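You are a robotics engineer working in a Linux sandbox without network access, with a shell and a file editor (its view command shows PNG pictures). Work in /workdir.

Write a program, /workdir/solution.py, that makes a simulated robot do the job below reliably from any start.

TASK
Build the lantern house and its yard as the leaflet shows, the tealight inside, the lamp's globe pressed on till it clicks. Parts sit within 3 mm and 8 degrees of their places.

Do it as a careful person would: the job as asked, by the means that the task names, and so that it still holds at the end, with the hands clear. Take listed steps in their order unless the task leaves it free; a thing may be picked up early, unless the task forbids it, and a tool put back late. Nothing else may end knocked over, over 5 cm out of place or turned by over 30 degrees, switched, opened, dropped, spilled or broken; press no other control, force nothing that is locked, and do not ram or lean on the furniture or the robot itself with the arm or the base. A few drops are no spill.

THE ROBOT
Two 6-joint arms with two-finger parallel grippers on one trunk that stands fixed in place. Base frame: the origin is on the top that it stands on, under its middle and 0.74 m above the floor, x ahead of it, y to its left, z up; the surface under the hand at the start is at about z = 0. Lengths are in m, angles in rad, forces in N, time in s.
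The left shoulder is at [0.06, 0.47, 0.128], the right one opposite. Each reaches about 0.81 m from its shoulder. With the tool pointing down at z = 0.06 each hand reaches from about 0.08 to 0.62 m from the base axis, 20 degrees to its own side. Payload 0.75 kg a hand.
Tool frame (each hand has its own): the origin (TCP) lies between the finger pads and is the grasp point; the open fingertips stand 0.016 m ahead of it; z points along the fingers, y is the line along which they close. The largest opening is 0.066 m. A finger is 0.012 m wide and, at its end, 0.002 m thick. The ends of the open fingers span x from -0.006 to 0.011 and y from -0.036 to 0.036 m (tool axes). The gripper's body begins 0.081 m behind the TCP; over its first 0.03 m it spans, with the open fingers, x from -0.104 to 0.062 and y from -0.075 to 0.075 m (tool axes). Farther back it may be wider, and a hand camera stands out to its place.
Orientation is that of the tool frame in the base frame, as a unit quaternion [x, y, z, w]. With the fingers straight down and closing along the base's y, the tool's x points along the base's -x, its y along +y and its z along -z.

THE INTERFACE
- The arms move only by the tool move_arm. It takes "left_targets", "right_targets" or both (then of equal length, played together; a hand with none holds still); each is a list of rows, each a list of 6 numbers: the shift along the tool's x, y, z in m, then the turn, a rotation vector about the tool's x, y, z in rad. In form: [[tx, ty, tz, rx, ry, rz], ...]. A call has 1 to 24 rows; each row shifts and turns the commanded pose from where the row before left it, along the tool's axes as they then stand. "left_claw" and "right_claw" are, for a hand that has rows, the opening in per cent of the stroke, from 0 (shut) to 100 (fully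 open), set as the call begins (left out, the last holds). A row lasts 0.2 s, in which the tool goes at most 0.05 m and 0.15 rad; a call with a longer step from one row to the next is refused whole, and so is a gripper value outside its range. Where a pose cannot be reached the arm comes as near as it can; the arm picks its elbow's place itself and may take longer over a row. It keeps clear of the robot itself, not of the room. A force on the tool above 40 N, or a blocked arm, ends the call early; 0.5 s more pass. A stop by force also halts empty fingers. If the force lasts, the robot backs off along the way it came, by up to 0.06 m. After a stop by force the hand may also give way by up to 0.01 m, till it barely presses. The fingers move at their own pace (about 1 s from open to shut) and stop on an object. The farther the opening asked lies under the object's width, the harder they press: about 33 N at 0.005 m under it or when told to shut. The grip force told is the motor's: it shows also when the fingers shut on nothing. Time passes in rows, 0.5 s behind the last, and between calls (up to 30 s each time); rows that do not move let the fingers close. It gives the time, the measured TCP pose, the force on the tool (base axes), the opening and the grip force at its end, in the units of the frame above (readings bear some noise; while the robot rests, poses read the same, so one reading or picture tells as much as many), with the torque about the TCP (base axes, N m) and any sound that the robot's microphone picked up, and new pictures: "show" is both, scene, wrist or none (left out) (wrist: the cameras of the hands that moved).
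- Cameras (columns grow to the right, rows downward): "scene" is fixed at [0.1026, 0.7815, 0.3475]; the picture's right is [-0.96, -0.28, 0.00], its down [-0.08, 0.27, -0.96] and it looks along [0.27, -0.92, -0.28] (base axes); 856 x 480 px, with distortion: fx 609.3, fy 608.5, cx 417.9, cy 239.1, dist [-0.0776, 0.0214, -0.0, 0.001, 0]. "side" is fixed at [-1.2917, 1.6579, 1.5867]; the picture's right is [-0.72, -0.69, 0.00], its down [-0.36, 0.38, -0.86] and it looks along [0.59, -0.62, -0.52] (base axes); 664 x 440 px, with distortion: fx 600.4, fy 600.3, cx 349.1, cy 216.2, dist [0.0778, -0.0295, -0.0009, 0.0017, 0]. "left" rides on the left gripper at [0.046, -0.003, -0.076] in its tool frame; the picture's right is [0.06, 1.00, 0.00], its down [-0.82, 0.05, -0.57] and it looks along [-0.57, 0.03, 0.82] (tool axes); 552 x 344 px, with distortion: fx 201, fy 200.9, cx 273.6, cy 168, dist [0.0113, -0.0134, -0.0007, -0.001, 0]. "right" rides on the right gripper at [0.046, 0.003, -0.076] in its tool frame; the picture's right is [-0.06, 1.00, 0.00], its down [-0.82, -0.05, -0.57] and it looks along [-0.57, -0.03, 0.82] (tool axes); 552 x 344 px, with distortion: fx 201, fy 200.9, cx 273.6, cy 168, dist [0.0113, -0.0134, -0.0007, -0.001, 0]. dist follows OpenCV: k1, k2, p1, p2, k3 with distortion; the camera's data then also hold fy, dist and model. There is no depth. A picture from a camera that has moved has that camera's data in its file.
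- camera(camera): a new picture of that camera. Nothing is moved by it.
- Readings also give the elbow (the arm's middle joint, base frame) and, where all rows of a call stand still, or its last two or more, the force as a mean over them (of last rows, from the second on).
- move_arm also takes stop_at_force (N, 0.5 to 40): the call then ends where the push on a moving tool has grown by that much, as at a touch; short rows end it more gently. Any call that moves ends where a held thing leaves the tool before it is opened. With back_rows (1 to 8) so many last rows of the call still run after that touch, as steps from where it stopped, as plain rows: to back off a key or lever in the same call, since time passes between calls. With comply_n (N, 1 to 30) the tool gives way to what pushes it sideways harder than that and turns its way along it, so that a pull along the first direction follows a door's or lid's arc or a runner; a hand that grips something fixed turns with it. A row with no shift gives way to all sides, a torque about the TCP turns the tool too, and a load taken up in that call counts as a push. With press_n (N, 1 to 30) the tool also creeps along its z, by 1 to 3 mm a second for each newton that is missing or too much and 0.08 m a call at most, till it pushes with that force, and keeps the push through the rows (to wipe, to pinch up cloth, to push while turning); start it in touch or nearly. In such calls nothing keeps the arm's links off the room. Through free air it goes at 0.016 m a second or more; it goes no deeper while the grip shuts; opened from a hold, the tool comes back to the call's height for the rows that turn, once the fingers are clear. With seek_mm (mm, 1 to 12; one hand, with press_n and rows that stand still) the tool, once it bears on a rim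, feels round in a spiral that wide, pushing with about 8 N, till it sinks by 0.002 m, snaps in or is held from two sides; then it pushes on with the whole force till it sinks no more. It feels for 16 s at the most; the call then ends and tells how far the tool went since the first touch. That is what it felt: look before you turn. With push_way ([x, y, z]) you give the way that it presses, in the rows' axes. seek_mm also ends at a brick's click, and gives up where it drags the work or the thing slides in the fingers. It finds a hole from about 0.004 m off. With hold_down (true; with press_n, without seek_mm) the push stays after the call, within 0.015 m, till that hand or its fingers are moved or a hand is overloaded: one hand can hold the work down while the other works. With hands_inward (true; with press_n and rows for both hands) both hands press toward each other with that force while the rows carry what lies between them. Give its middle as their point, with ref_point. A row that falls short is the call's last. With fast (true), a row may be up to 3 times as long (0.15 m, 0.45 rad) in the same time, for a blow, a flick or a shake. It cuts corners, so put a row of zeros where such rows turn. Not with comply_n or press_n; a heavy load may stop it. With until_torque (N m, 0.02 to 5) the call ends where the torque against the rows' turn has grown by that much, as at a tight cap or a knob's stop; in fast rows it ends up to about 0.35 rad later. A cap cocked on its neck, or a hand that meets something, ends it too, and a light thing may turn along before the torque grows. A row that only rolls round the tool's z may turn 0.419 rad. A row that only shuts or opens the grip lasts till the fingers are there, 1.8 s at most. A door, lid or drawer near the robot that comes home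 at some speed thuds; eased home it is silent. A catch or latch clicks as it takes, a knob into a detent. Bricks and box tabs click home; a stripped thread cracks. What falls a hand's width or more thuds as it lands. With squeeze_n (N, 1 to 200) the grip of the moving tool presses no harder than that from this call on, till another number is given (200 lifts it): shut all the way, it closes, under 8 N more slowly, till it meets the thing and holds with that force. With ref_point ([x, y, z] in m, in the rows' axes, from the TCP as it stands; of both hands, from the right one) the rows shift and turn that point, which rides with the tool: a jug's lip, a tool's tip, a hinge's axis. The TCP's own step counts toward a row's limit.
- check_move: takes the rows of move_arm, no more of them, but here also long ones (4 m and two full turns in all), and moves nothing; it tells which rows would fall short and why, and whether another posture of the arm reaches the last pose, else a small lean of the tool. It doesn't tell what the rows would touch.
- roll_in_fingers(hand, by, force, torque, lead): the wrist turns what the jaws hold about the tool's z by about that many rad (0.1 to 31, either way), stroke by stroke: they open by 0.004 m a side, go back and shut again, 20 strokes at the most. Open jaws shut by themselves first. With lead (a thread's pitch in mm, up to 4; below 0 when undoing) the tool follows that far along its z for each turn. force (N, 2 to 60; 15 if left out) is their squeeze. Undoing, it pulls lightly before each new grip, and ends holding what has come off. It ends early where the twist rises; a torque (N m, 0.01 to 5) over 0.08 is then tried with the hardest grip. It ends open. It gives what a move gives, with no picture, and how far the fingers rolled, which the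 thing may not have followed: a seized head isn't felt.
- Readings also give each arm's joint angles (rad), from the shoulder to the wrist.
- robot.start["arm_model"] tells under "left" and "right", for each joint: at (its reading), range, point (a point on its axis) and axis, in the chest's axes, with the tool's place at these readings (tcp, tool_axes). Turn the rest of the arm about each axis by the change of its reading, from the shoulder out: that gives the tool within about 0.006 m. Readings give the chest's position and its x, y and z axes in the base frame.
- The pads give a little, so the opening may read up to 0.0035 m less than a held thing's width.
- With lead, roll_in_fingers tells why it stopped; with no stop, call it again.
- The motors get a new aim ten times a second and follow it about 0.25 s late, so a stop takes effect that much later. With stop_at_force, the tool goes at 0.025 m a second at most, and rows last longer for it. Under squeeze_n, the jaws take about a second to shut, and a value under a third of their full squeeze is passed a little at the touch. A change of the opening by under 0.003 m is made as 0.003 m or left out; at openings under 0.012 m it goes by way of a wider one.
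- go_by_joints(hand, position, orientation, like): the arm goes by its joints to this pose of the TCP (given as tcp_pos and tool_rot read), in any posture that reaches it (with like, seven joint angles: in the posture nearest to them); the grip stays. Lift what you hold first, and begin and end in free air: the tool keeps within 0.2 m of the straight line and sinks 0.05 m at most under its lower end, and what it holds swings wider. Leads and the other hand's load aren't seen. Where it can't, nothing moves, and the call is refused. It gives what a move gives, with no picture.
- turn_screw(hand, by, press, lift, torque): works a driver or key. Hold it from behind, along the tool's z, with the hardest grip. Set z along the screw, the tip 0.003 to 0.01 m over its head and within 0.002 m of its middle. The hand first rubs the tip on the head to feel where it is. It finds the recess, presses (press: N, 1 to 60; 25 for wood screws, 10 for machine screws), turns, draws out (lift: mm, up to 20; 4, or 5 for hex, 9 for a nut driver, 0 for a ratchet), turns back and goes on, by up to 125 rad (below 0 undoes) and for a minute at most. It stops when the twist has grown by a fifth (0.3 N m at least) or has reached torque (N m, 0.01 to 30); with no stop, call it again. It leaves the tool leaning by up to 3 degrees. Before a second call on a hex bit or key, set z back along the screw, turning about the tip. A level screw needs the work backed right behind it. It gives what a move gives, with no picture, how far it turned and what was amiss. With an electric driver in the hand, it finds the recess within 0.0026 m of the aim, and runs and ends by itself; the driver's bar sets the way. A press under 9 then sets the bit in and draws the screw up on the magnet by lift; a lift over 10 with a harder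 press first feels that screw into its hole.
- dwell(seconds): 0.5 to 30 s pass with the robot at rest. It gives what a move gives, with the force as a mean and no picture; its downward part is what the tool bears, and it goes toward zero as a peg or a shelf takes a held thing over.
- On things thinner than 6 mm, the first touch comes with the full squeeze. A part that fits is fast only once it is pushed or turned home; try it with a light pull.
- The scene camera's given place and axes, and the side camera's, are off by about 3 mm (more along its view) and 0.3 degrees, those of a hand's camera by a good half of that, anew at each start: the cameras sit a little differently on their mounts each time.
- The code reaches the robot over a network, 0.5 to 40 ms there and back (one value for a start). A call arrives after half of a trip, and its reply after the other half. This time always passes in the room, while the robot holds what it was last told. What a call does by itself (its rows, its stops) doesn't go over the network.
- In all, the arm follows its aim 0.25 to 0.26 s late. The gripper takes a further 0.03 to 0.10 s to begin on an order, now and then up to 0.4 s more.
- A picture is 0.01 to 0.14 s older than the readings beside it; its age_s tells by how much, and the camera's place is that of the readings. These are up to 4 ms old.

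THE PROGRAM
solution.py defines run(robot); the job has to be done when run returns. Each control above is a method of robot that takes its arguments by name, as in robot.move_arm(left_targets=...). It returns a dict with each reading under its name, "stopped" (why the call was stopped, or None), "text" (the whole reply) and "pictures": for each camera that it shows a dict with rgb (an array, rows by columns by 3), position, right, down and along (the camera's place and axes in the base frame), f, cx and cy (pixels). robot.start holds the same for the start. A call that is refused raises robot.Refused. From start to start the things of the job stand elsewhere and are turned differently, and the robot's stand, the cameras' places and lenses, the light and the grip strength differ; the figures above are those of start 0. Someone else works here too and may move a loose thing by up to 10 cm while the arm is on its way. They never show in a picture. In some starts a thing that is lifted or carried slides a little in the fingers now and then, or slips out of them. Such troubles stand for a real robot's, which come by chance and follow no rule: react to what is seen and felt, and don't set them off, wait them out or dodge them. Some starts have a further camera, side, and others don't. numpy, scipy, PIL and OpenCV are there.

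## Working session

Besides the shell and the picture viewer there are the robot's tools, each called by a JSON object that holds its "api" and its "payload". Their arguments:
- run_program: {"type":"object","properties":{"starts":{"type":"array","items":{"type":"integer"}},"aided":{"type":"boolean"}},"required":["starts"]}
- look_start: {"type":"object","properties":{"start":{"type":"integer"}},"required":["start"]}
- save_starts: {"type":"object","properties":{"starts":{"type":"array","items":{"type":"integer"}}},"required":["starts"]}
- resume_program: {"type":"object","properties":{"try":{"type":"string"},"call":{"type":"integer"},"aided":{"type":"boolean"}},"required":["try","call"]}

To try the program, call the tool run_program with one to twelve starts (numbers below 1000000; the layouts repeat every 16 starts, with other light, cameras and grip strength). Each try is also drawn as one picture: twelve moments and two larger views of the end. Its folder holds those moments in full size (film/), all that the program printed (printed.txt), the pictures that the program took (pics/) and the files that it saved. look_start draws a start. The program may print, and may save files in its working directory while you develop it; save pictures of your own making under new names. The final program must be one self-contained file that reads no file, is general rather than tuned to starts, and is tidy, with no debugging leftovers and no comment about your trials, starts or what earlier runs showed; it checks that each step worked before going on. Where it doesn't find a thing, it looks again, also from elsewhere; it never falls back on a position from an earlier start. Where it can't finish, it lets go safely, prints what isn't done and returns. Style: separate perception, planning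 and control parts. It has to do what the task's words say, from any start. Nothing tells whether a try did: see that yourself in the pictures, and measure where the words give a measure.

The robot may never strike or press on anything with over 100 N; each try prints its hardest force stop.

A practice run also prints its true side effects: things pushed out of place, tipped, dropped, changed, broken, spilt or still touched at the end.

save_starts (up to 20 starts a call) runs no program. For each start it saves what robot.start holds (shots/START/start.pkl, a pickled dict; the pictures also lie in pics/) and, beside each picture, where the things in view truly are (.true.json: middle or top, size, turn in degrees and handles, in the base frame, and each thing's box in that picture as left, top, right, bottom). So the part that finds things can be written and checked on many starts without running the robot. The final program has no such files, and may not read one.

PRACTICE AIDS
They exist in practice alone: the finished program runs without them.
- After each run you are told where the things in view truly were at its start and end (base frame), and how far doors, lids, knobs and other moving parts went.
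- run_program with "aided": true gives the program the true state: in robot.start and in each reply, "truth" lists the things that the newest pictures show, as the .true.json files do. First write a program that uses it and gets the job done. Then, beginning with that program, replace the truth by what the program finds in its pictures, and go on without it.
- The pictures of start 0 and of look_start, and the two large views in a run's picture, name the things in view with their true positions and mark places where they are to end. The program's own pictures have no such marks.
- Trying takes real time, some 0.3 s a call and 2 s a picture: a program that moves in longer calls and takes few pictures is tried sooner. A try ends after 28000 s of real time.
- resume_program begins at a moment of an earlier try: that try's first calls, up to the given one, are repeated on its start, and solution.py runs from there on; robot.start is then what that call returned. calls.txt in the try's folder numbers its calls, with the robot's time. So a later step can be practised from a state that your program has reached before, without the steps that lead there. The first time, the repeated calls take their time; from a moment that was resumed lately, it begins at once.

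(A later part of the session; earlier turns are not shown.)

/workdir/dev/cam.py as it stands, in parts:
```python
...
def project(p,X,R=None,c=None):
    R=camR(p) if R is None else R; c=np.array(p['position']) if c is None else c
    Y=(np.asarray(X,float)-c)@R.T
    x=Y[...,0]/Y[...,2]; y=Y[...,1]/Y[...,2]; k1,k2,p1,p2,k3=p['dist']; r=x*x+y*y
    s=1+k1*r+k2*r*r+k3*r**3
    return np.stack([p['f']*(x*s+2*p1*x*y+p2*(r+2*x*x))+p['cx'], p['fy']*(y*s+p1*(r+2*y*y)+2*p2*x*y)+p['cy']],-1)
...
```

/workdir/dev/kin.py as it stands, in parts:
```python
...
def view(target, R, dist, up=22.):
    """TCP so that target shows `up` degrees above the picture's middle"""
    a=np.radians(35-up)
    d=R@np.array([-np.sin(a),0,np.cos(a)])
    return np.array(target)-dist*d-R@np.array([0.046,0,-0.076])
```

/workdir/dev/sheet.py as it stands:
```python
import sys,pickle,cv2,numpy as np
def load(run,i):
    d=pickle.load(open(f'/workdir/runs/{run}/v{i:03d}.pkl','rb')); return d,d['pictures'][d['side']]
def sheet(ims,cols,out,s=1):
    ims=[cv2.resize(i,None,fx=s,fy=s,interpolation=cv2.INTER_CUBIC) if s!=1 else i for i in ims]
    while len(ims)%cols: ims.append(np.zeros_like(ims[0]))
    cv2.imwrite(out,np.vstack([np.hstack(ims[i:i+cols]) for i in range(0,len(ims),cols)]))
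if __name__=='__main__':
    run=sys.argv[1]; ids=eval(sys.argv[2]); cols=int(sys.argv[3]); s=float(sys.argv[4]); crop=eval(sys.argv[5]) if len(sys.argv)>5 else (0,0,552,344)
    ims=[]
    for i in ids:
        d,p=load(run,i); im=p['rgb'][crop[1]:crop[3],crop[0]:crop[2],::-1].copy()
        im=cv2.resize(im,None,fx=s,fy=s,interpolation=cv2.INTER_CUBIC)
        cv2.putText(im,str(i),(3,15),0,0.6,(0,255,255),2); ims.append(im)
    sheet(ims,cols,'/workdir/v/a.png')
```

View /workdir/v/b.png

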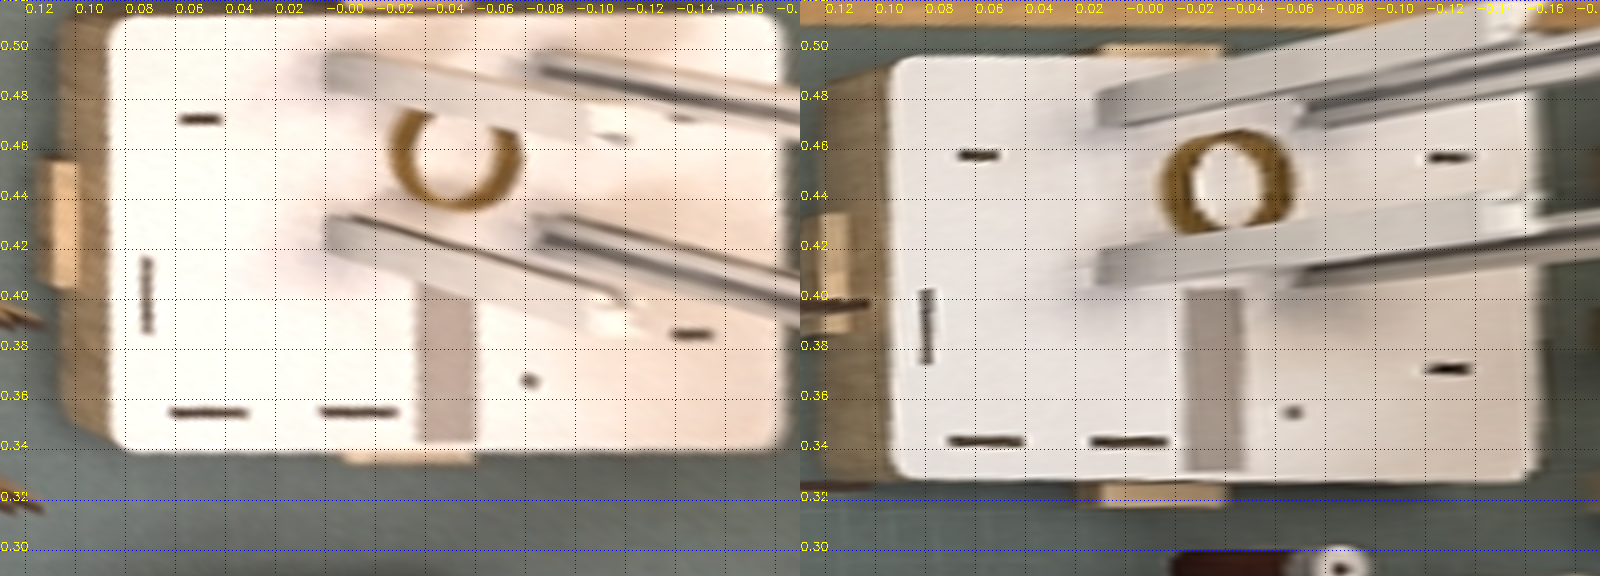

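View /workdir/v/a.png

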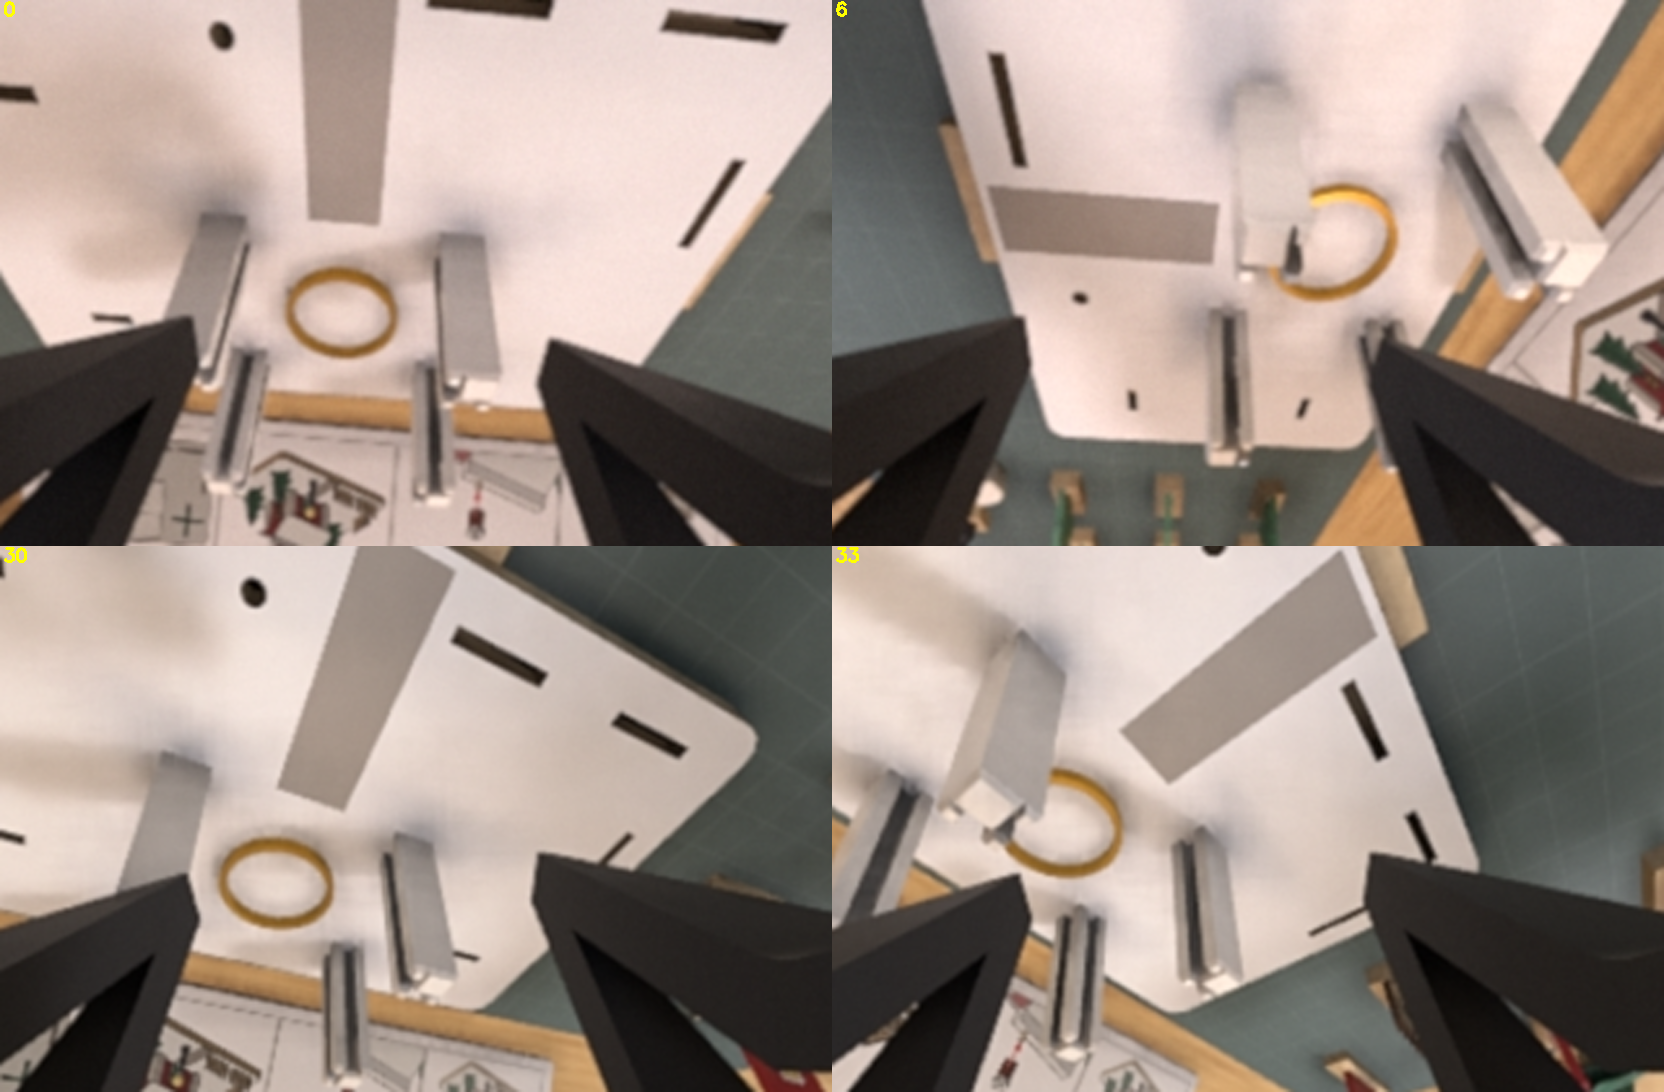

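```bash
cd /workdir; cat > dev/p1_geometry.py <<'EOF'
import numpy as np
import cv2
from scipy.spatial.transform import Rotation

# =====================================================================================
# Geometry: poses are 4 x 4 matrices, lengths are millimetres
# =====================================================================================

X, Y, Z = np.eye(3)


def unit(v):
    v = np.asarray(v, float)
    return v / np.maximum(np.linalg.norm(v, axis=-1, keepdims=True), 1e-12)


def pose(position=(0, 0, 0), rotation=None):
    out = np.eye(4)
    out[:3, 3] = position
    if rotation is not None:
        out[:3, :3] = rotation
    return out


def shift(x=0.0, y=0.0, z=0.0):
    return pose((x, y, z))


def turn(axis, degrees):
    return pose(rotation=cv2.Rodrigues(unit(axis) * np.radians(degrees))[0])


def inverse(a):
    return pose(-a[:3, :3].T @ a[:3, 3], a[:3, :3].T)


def apply(a, points):
    return np.asarray(points, float) @ a[:3, :3].T + a[:3, 3]


def from_vector(v):
    """Pose from a shift and a rotation vector."""
    return pose(v[:3], cv2.Rodrigues(np.array(v[3:], float))[0])


def to_vector(a):
    return np.r_[a[:3, 3], Rotation.from_matrix(a[:3, :3]).as_rotvec()]


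def angle_between(a, b):
    return float(np.degrees(np.arctan2(np.linalg.norm(np.cross(a, b)), np.dot(a, b))))


def skew(v):
    return np.array([[0, -v[2], v[1]], [v[2], 0, -v[0]], [-v[1], v[0], 0.0]])


def adjoint(a):
    """Carries a small (shift, turn) given in the frame a into the frame that a is given in."""
    r = a[:3, :3]
    return np.block([[r, skew(a[:3, 3]) @ r], [np.zeros((3, 3)), r]])


# =====================================================================================
# Shapes: solids of flat faces, with points along their edges for finding them in pictures
# =====================================================================================

COLOURS = {
    "unknown": (130, 115, 105), "table": (195, 145, 95), "mat": (88, 100, 98), "snow": (235, 218, 210),
    "post": (195, 182, 176), "wood": (185, 145, 105), "rim": (110, 88, 60), "hole": (45, 32, 22),
    "path": (170, 150, 140), "brass": (190, 135, 55), "red": (125, 32, 34), "fir": (30, 58, 36),
    "fence": (125, 98, 70), "burnt": (62, 42, 30), "iron": (36, 34, 36), "globe": (205, 175, 110),
    "brick": (115, 50, 38), "frame": (165, 150, 145), "door": (40, 65, 42), "hand": (34, 31, 30),
    "edge": (50, 36, 28),
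}
MATERIAL = {name: i for i, name in enumerate(COLOURS)}
PALETTE = np.array(list(COLOURS.values()), float)


class Solid:
    """Convex four-sided faces, and edges given by their ends and the normals of the faces beside them."""

    def __init__(self, quads, normals, materials, edges):
        self.quads = np.array(quads, float)
        self.normals = np.array(normals, float)
        self.materials = np.array([MATERIAL[m] for m in materials])
        self.edges = np.array(edges, float).reshape(-1, 4, 3)

    def moved(self, by):
        self.quads = apply(by, self.quads)
        self.normals = self.normals @ by[:3, :3].T
        self.edges = np.concatenate([apply(by, self.edges[:, :2]), self.edges[:, 2:] @ by[:3, :3].T], axis=1)
        return self


def trapezoids(loops):
    """Cuts the area inside closed outlines into trapezoids."""
    sides = [(a, b) if a[1] < b[1] else (b, a) for loop in loops for a, b in zip(loop, np.roll(loop, -1, 0))]
    levels = np.unique(np.round(np.concatenate(loops)[:, 1], 6))
    out = []
    for low, high in zip(levels, levels[1:]):
        cuts = sorted((np.interp([low, high], (a[1], b[1]), (a[0], b[0])) for a, b in sides
                       if a[1] < (low + high) / 2 < b[1]), key=sum)
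        out += [[(p[0], low), (q[0], low), (q[1], high), (p[1], high)] for p, q in zip(cuts[::2], cuts[1::2])]
    return np.array(out)


def prism(outline, low, high, face, side=None, holes=()):
    """An outline in the xy plane drawn out along z."""
    loops = [np.array(loop, float) for loop in (outline, *holes)]
    quads, normals, materials, edges = [], [], [], []
    for z, normal in ((low, -Z), (high, Z)):
        for piece in trapezoids(loops):
            quads.append(np.c_[piece, [z] * 4])
            normals.append(normal)
            materials.append(face)
    for k, loop in enumerate(loops):
        following = np.roll(loop, -1, 0)
        way = np.sign(np.sum(loop[:, 0] * following[:, 1] - loop[:, 1] * following[:, 0])) * (-1 if k else 1)
        outward = unit(np.cross(np.c_[following - loop, np.zeros(len(loop))], Z)) * way
        for a, b, n, before in zip(loop, following, outward, np.roll(outward, 1, 0)):
            corners = [(*a, low), (*b, low), (*b, high), (*a, high)]
            quads.append(corners)
            normals.append(n)
            materials.append(side or face)
            edges += [(corners[0], corners[1], n, -Z), (corners[3], corners[2], n, Z),
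                      (corners[0], corners[3], n, before)]
    return Solid(quads, normals, materials, edges)


def patch(outline, z, material):
    """A flat mark that faces up."""
    loop = np.array(outline, float)
    pieces = trapezoids([loop])
    edges = [((*a, z), (*b, z), Z, Z) for a, b in zip(loop, np.roll(loop, -1, 0))]
    quads = [np.c_[piece, [z + 0.02] * 4] for piece in pieces]
    return Solid(quads, [Z] * len(quads), [material] * len(quads), edges)


def lathe(profile, materials, facets=24):
    """A profile of (radius, z), listed upward along the outside, turned about z."""
    profile = np.array(profile, float)
    materials = [materials] * len(profile) if isinstance(materials, str) else materials
    around = np.arange(facets + 1) * 2 * np.pi / facets
    grow = 2 / (1 + np.cos(np.pi / facets))
    rings = np.array([np.c_[grow * r * np.cos(around), grow * r * np.sin(around), [z] * len(around)]
                      for r, z in profile])
    slope = unit(np.diff(profile, axis=0))
    middle = around[:-1] + np.pi / facets
    outward = np.array([np.c_[dz * np.cos(middle), dz * np.sin(middle), [-dr] * facets] for dr, dz in slope])
    quads, normals, names, edges = [], [], [], []
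    for i in range(len(slope)):
        for j in range(facets):
            quads.append((rings[i, j], rings[i, j + 1], rings[i + 1, j + 1], rings[i + 1, j]))
            normals.append(outward[i, j])
            names.append(materials[i])
            if abs(slope[i, 1]) > 0.05:
                edges.append((rings[i, j], rings[i + 1, j], outward[i, j], outward[i, j - 1]))
            if profile[i, 0] > 0:
                edges.append((rings[i, j], rings[i, j + 1], outward[i, j], outward[max(i - 1, 0), j]))
    return Solid(quads, normals, names, edges)


def rectangle(x, y, length, width):
    return [(x + a * length / 2, y + b * width / 2) for a, b in ((-1, -1), (1, -1), (1, 1), (-1, 1))]


def arc(x, y, radius, start=0.0, end=360.0, steps=16):
    a = np.radians(np.linspace(start, end, steps + 1))[:steps + (abs(end - start) < 360)]
    return list(zip(x + radius * np.cos(a), y + radius * np.sin(a)))


def block(x, y, length, width, low, high, face, side=None):
    return prism(rectangle(x, y, length, width), low, high, face, side)


def mirrored(half):
    return [*half, *[(-x, z) for x, z in reversed(half) if x > 0]]


UPRIGHT = turn(X, 90)


def board(outline, thickness, face, side=None, holes=()):
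    """An upright flat part: its outline lies in the xz plane."""
    return prism(outline, -thickness / 2, thickness / 2, face, side, holes).moved(UPRIGHT)


class Shape:
    """Solids that move as one."""

    def __init__(self, solids, spacing=1.5):
        self.solids = solids
        self.boxes = np.array([(s.quads.min((0, 1)) - 0.1, s.quads.max((0, 1)) + 0.1) for s in solids])
        self.edges = np.concatenate([s.edges for s in solids])
        lengths = np.linalg.norm(self.edges[:, 1] - self.edges[:, 0], axis=1)
        counts = np.where(lengths > 1e-6, np.maximum(1, np.round(lengths / spacing)), 0).astype(int)
        self.edge_of = np.repeat(np.arange(len(counts)), counts)
        self.share = np.concatenate([(np.arange(n) + 0.5) / n for n in counts if n])
        start, end, self.normal_a, self.normal_b = self.edges[self.edge_of].transpose(1, 0, 2)
        self.points = start + self.share[:, None] * (end - start)
        self.tangents = unit(end - start)
        self.steps = (lengths / np.maximum(counts, 1))[self.edge_of]
        self.rank = np.arange(len(self.points)) * 0.618034 % 1

    def cast(self, origin, rays):
        """How far each ray runs till it meets the shape, and the material and normal there."""
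        depth = np.full(len(rays), np.inf)
        material = np.zeros(len(rays), int)
        normal = np.zeros((len(rays), 3))
        with np.errstate(divide="ignore", invalid="ignore"):
            slowness = 1 / rays
            whole = np.array([self.boxes[:, 0].min(0), self.boxes[:, 1].max(0)])
            near = np.flatnonzero(self._crosses(whole - origin, slowness))
            for solid, box in zip(self.solids, self.boxes) if len(near) else ():
                chosen = near[self._crosses(box - origin, slowness[near])]
                if not len(chosen):
                    continue
                corners = solid.quads - origin
                height = np.einsum("ij,ij->i", corners[:, 0], solid.normals)
                facing = np.flatnonzero(height < 0)
                if not len(facing):
                    continue
                walls = np.cross(corners[facing], corners[facing][:, (1, 2, 3, 0)]).transpose(1, 2, 0)
                sides = rays[chosen] @ walls
                inside = (sides.min(0) >= -1e-7) | (sides.max(0) <= 1e-7)
                reach = height[facing] / (rays[chosen] @ solid.normals[facing].T)
                reach = np.where(inside & (reach > 0), reach, np.inf)
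                first = reach.argmin(1)
                reach = reach[np.arange(len(chosen)), first]
                nearer = reach < depth[chosen]
                hit, face = chosen[nearer], facing[first[nearer]]
                depth[hit], material[hit], normal[hit] = reach[nearer], solid.materials[face], solid.normals[face]
        return depth, material, normal

    @staticmethod
    def _crosses(box, slowness):
        a, b = box[0] * slowness, box[1] * slowness
        return np.maximum(a, b).min(1) > np.maximum(np.minimum(a, b).max(1), 0)
EOF
cat > dev/p3_vision.py <<'EOF'
from p1_geometry import *
#--
# =====================================================================================
# Perception: matching the shapes' edges to a picture
# =====================================================================================


class Picture:
    """A camera's picture and lens. The camera's frame is x right, y down, z along its view."""

    def __init__(self, data):
        self.rgb = np.asarray(data["rgb"], np.float32)
        self.height, self.width = self.rgb.shape[:2]
        self.f = float(data["f"])
        self.lens = np.array([[self.f, 0, data["cx"]], [0, data.get("fy", self.f), data["cy"]], [0, 0, 1]])
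        self.distortion = np.array(data.get("dist", np.zeros(5)), float)
        axes = np.array([data["right"], data["down"], data["along"]], float).T
        self.told = pose(np.array(data["position"]) * 1000, Rotation.from_matrix(axes).as_matrix())
        corners = self.flat([(0, 0), (self.width, 0), (0, self.height), (self.width, self.height)])
        self.extent = np.abs(corners).max(0) * 1.05

    def pixels(self, flat):
        """Pixel places of points given on the plane z = 1."""
        k1, k2, p1, p2, k3 = self.distortion
        x, y = flat[..., 0], flat[..., 1]
        r = x * x + y * y
        scale = 1 + r * (k1 + r * (k2 + r * k3))
        u = x * scale + 2 * p1 * x * y + p2 * (r + 2 * x * x)
        v = y * scale + p1 * (r + 2 * y * y) + 2 * p2 * x * y
        return np.stack([u * self.lens[0, 0] + self.lens[0, 2], v * self.lens[1, 1] + self.lens[1, 2]], -1)

    def flat(self, pixels):
        points = np.array(pixels, float).reshape(-1, 1, 2)
        stop = (cv2.TERM_CRITERIA_COUNT, 15, 0)
        return cv2.undistortPointsIter(points, self.lens, self.distortion, None, None, stop).reshape(-1, 2)

    def holds(self, points, margin=4):
        """Which points, given in the camera's frame, lie within the picture."""
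        flat = points[:, :2] / np.maximum(points[:, 2:], 1e-6)
        ahead = (points[:, 2] > 20) & (np.abs(flat) < self.extent).all(1)
        u, v = self.pixels(np.where(ahead[:, None], flat, 0)).T
        return ahead & (u > margin) & (u < self.width - 1 - margin) & (v > margin) & (v < self.height - 1 - margin)

    def sample(self, flat):
        at = self.pixels(flat).astype(np.float32)
        at = at.reshape(len(at), -1, 2)
        colours = cv2.remap(self.rgb, at, None, cv2.INTER_LINEAR, borderMode=cv2.BORDER_REPLICATE)
        return colours.reshape(*flat.shape[:-1], 3)


def cast(scene, flat):
    """What the rays through these points meet. A scene maps names to a shape and its pose in the camera's frame."""
    rays = np.c_[flat, np.ones(len(flat))]
    depth = np.full(len(rays), np.inf)
    material = np.zeros(len(rays), int)
    owner = np.full(len(rays), -1)
    normal = np.zeros((len(rays), 3))
    for i, (shape, place) in enumerate(scene.values()):
        d, m, n = shape.cast(inverse(place)[:3, 3], rays @ place[:3, :3])
        nearer = d < depth
        depth[nearer], material[nearer], owner[nearer] = d[nearer], m[nearer], i
        normal[nearer] = n[nearer] @ place[:3, :3].T
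    return depth, material, owner, normal


def edge_points(picture, scene, names, gap=3.5, blind=()):
    """Points on the named shapes' visible edges, about `gap` pixels apart, where the material changes."""
    order = list(scene)
    parts = []
    for name in names:
        shape, place = scene[name]
        sight = inverse(place)[:3, 3] - shape.points
        a = np.einsum("ij,ij->i", sight, shape.normal_a) > 0
        b = np.einsum("ij,ij->i", sight, shape.normal_b) > 0
        bend = np.einsum("ij,ij->i", shape.normal_a, shape.normal_b)
        index = np.flatnonzero((a != b) | (a & b & ((bend < 0.85) | (bend > 0.9999))))
        points = apply(place, shape.points[index])
        inside = picture.holds(points)
        index, points = index[inside], points[inside]
        flat = points[:, :2] / points[:, 2:]
        tangent = shape.tangents[index] @ place[:3, :3].T
        run = (tangent[:, :2] - flat * tangent[:, 2:]) / points[:, 2:]
        length = np.linalg.norm(run, axis=1) * shape.steps[index] * picture.f
        keep = shape.rank[index] < length / gap
        across = unit(run[keep])[:, ::-1] * (1, -1)
        parts.append((np.full(keep.sum(), order.index(name)), index[keep], shape.points[index[keep]],
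                      points[keep, 2], flat[keep], across))
    owner, index, local, depth, flat, across = (np.concatenate(column) for column in zip(*parts))
    seen = cast(scene, flat)[0] > depth - 1.0
    owner, index, local, flat, across = (a[seen] for a in (owner, index, local, flat, across))
    offsets = np.array([-3.0, -0.8, 0.8, 3.0])[:, None, None] / picture.f
    _, material, beside, _ = cast(scene, (flat + offsets * across).reshape(-1, 2))
    material, beside = material.reshape(4, -1), beside.reshape(4, -1)
    contrast = PALETTE[material[2]] - PALETTE[material[1]]
    keep = np.linalg.norm(contrast, axis=1) > 45
    keep &= ~np.isin(beside, [order.index(name) for name in blind if name in order]).any(0)
    keep &= (beside[1] == owner) | (beside[2] == owner)
    lone = (material[0] == material[1]) & (material[2] == material[3])
    vague = (material[1:3] == MATERIAL["unknown"]).any(0)
    found = dict(owner=owner, index=index, local=local, contrast=contrast, lone=lone, vague=vague,
                 across=across, sides=material[1:3].T)
    return {key: value[keep] for key, value in found.items()}


def edge_strength(picture, flat, edges, reach, step=0.5):
    """How much the colour changes in the expected way, along a line across each edge point."""
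    offsets = np.arange(-reach - 1.5, reach + 1.5 + step / 2, step)
    across = edges["across"][:, None] / picture.f
    line = flat[:, None] + offsets[None, :, None] * across
    along = across[..., ::-1] * (1, -1)
    colours = sum(picture.sample(line + k * along) for k in (-1, 0, 1)) / 3
    span = int(round(1 / step))
    change = colours[:, 2 * span:] - colours[:, :-2 * span]
    size = np.linalg.norm(edges["contrast"], axis=1)[:, None]
    strength = np.einsum("ijk,ik->ij", change, edges["contrast"]) / size
    whole = np.linalg.norm(change, axis=2)
    strength = np.where(edges["vague"][:, None], whole, np.where(strength > 0.6 * whole, strength, 0.3 * strength))
    return offsets[span:-span], strength / size


def find_edges(picture, flat, edges, reach):
    """For each edge point, how many pixels off the nearest fitting edge lies, and how clear it is."""
    offsets, strength = edge_strength(picture, flat, edges, reach)
    before, middle, after = strength[:, :-2], strength[:, 1:-1], strength[:, 2:]
    peaks = (middle >= before) & (middle > after) & (middle > 0.12)
    merit = np.where(peaks, np.minimum(middle, 0.6) * np.exp(-0.7 * (offsets[1:-1] / reach) ** 2), 0)
    rows, best = np.arange(len(flat)), merit.argmax(1)
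    a, b, c = before[rows, best], middle[rows, best], after[rows, best]
    off = offsets[1:-1][best] + 0.5 * np.clip(0.5 * (a - c) / np.minimum(a - 2 * b + c, -1e-6), -0.5, 0.5)
    return off, np.where(merit[rows, best] > 0, np.clip(b / 0.35, 0, 1), 0)
EOF
cat > dev/gmodel.py <<'EOF'
from p1_geometry import *
import json,os
P=dict(mz=9,mx0=190,mx1=510,my0=-420,my1=360,
 px=415,py=-30,pl=170,pw=260,pz=24,pr=10,
 f1x=345,f1y=58,f2x=345,f2y=1,f3x=391,f3y=83,fl=31,fw=5,
 t1x=459,t1y=62,t2x=459,t2y=-126,t3x=374,t3y=-126,tl=17,tw=5,
 lx=357,ly=-63,lr=3.2,ax0=333,ax1=406,ay=-32,aw=24,
 hx=448,hy=-32,hl=62,hw=78,ps=14,ph=82,rx=448,ry=-32,ro=23,ri=20.5,rh=5,
 wz=9.3,wh=64,ww=73,sw=57,wt=5,wx=264,wy=286,gx=68,
 fx=264,fy=176,tx=334,ty=-249,qx=334,qy=-354,lpx=254,lpy=-294,
 hz=17,hwid=14,hl_w=88,hl_s=72,hl_f=46,hl_t=32,hl_q=56,hl_l=20,
 cl=50,cw=8,cz=16,cg=0.5)
if os.path.exists('/workdir/dev/P.json'): P.update(json.load(open('/workdir/dev/P.json')))
class O:
    def __init__(s,d): s.__dict__.update(d)
def build(P,skip=()):
    p=O(P); S={}
    S['table']=Shape([patch(rectangle(250,0,700,1300),0,'table')],1e3)
    S['mat']=Shape([prism([(p.mx0,p.my0),(p.mx1,p.my0),(p.mx1,p.my1),(p.mx0,p.my1)],0,p.mz,'mat','edge')],3)
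    a,b=p.pl/2-p.pr,p.pw/2-p.pr
    out=arc(p.px+a,p.py+b,p.pr,0,90,4)+arc(p.px-a,p.py+b,p.pr,90,180,4)+arc(p.px-a,p.py-b,p.pr,180,270,4)+arc(p.px+a,p.py-b,p.pr,270,360,4)
    so=[prism(out,p.mz,p.pz,'snow','rim')]
    for x,y,l,w in ((p.f1x,p.f1y,p.fw,p.fl),(p.f2x,p.f2y,p.fw,p.fl),(p.f3x,p.f3y,p.fl,p.fw),(p.t1x,p.t1y,p.tw,p.tl),(p.t2x,p.t2y,p.tw,p.tl),(p.t3x,p.t3y,p.tw,p.tl)):
        so.append(patch(rectangle(x,y,l,w),p.pz,'hole'))
    so.append(patch(arc(p.lx,p.ly,p.lr),p.pz,'hole'))
    so.append(patch(rectangle((p.ax0+p.ax1)/2,p.ay,p.ax1-p.ax0,p.aw),p.pz,'path'))
    so.append(lathe([(p.ro,p.pz),(p.ro,p.pz+p.rh),(p.ri,p.pz+p.rh),(p.ri,p.pz)],'brass').moved(shift(p.rx,p.ry)))
    S['plate']=Shape(so)
    S['posts']=Shape([block(p.hx+a*p.hl/2,p.hy+b*p.hw/2,p.ps,p.ps,p.pz,p.ph,'snow','post') for a in (-1,1) for b in (-1,1)])
    S['cleats']=Shape([block(p.px+a*(p.pl/2+p.cg+p.cw/2),p.py,p.cw,p.cl,p.mz,p.cz,'wood') for a in (-1,1)]+[block(p.px,p.py+a*(p.pw/2+p.cg+p.cw/2),p.cl,p.cw,p.mz,p.cz,'wood') for a in (-1,1)])
    S['walls']=Shape([block(p.wx+i*p.gx,p.wy,p.wt,p.ww if i<2 else p.sw,p.wz,p.wz+p.wh,'red') for i in range(4)])
    h=[block(p.wx+i*p.gx,p.wy,p.hwid,p.hl_w if i<2 else p.hl_s,p.mz,p.hz,'wood') for i in range(4)]
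    for i in range(3):
        h+=[block(p.fx+i*p.gx,p.fy,p.hwid,p.hl_f,p.mz,p.hz,'wood'),block(p.tx+i*p.gx,p.ty,p.hwid,p.hl_t,p.mz,p.hz,'wood'),block(p.qx+i*p.gx,p.qy,p.hwid,p.hl_q,p.mz,p.hz,'wood')]
    h.append(block(p.lpx,p.lpy,p.hl_l,p.hl_l,p.mz,p.hz,'wood'))
    S['holders']=Shape(h)
    return S
EOF
cat > dev/viz.py <<'EOF'
from p3_vision import *
from sheet import load, sheet
def overlay(pic,scene,names=None,s=2,crop=None,allv=True,col=(0,255,255),gain=1.0):
    im=np.clip(255*(pic.rgb[...,::-1]/255)**(1/gain),0,255).astype(np.uint8)
    if crop is None: crop=(0,0,pic.width,pic.height)
    x0,y0,x1,y1=crop
    M=np.array([[s,0,-x0*s],[0,s,-y0*s]],float)
    im=cv2.warpAffine(im,M,(int((x1-x0)*s),int((y1-y0)*s)),flags=cv2.INTER_CUBIC)
    for n in (names if names is not None else scene):
        sh,pl=scene[n]
        sight=inverse(pl)[:3,3]-sh.points
        a=np.einsum("ij,ij->i",sight,sh.normal_a)>0; b=np.einsum("ij,ij->i",sight,sh.normal_b)>0
        bend=np.einsum("ij,ij->i",sh.normal_a,sh.normal_b)
        pts=apply(pl,sh.points[(a!=b)|(a&b&((bend<0.85)|(bend>0.9999)))]); pts=pts[pic.holds(pts,0)]
        if not len(pts): continue
        fl=pts[:,:2]/pts[:,2:]
        fl=fl[cast(scene,fl)[0]>pts[:,2]-1]
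        for u in (pic.pixels(fl)-(x0,y0))*s:
            cv2.circle(im,(int(round(u[0])),int(round(u[1]))),1 if s>=5 else 0,col,-1)
    return im
def label(im,t):
    cv2.putText(im,str(t),(3,15),0,0.55,(0,255,255),2); return im
EOF
cat > dev/t1.py <<'EOF'
from viz import *; from gmodel import *
import time
S=build(P); ims=[]
for i in (1,10,14,30,44,48):
    d,p=load('004_start0',i); pic=Picture(p); W=inverse(pic.told)
    sc={n:(s,W) for n,s in S.items()}
    t=time.time(); e=edge_points(pic,sc,['plate','holders','walls','mat']); print(len(e['owner']),time.time()-t)
    ims.append(label(overlay(pic,sc,s=1.5,crop=(0,0,552,220)),i))
sheet(ims,2,'/workdir/v/a.png')
EOF
cd dev; python3 t1.py
```

```text
704 0.050652265548706055
895 0.059470415115356445
774 0.037049293518066406
734 0.03068375587463379
637 0.02622842788696289
459 0.021007061004638672
```

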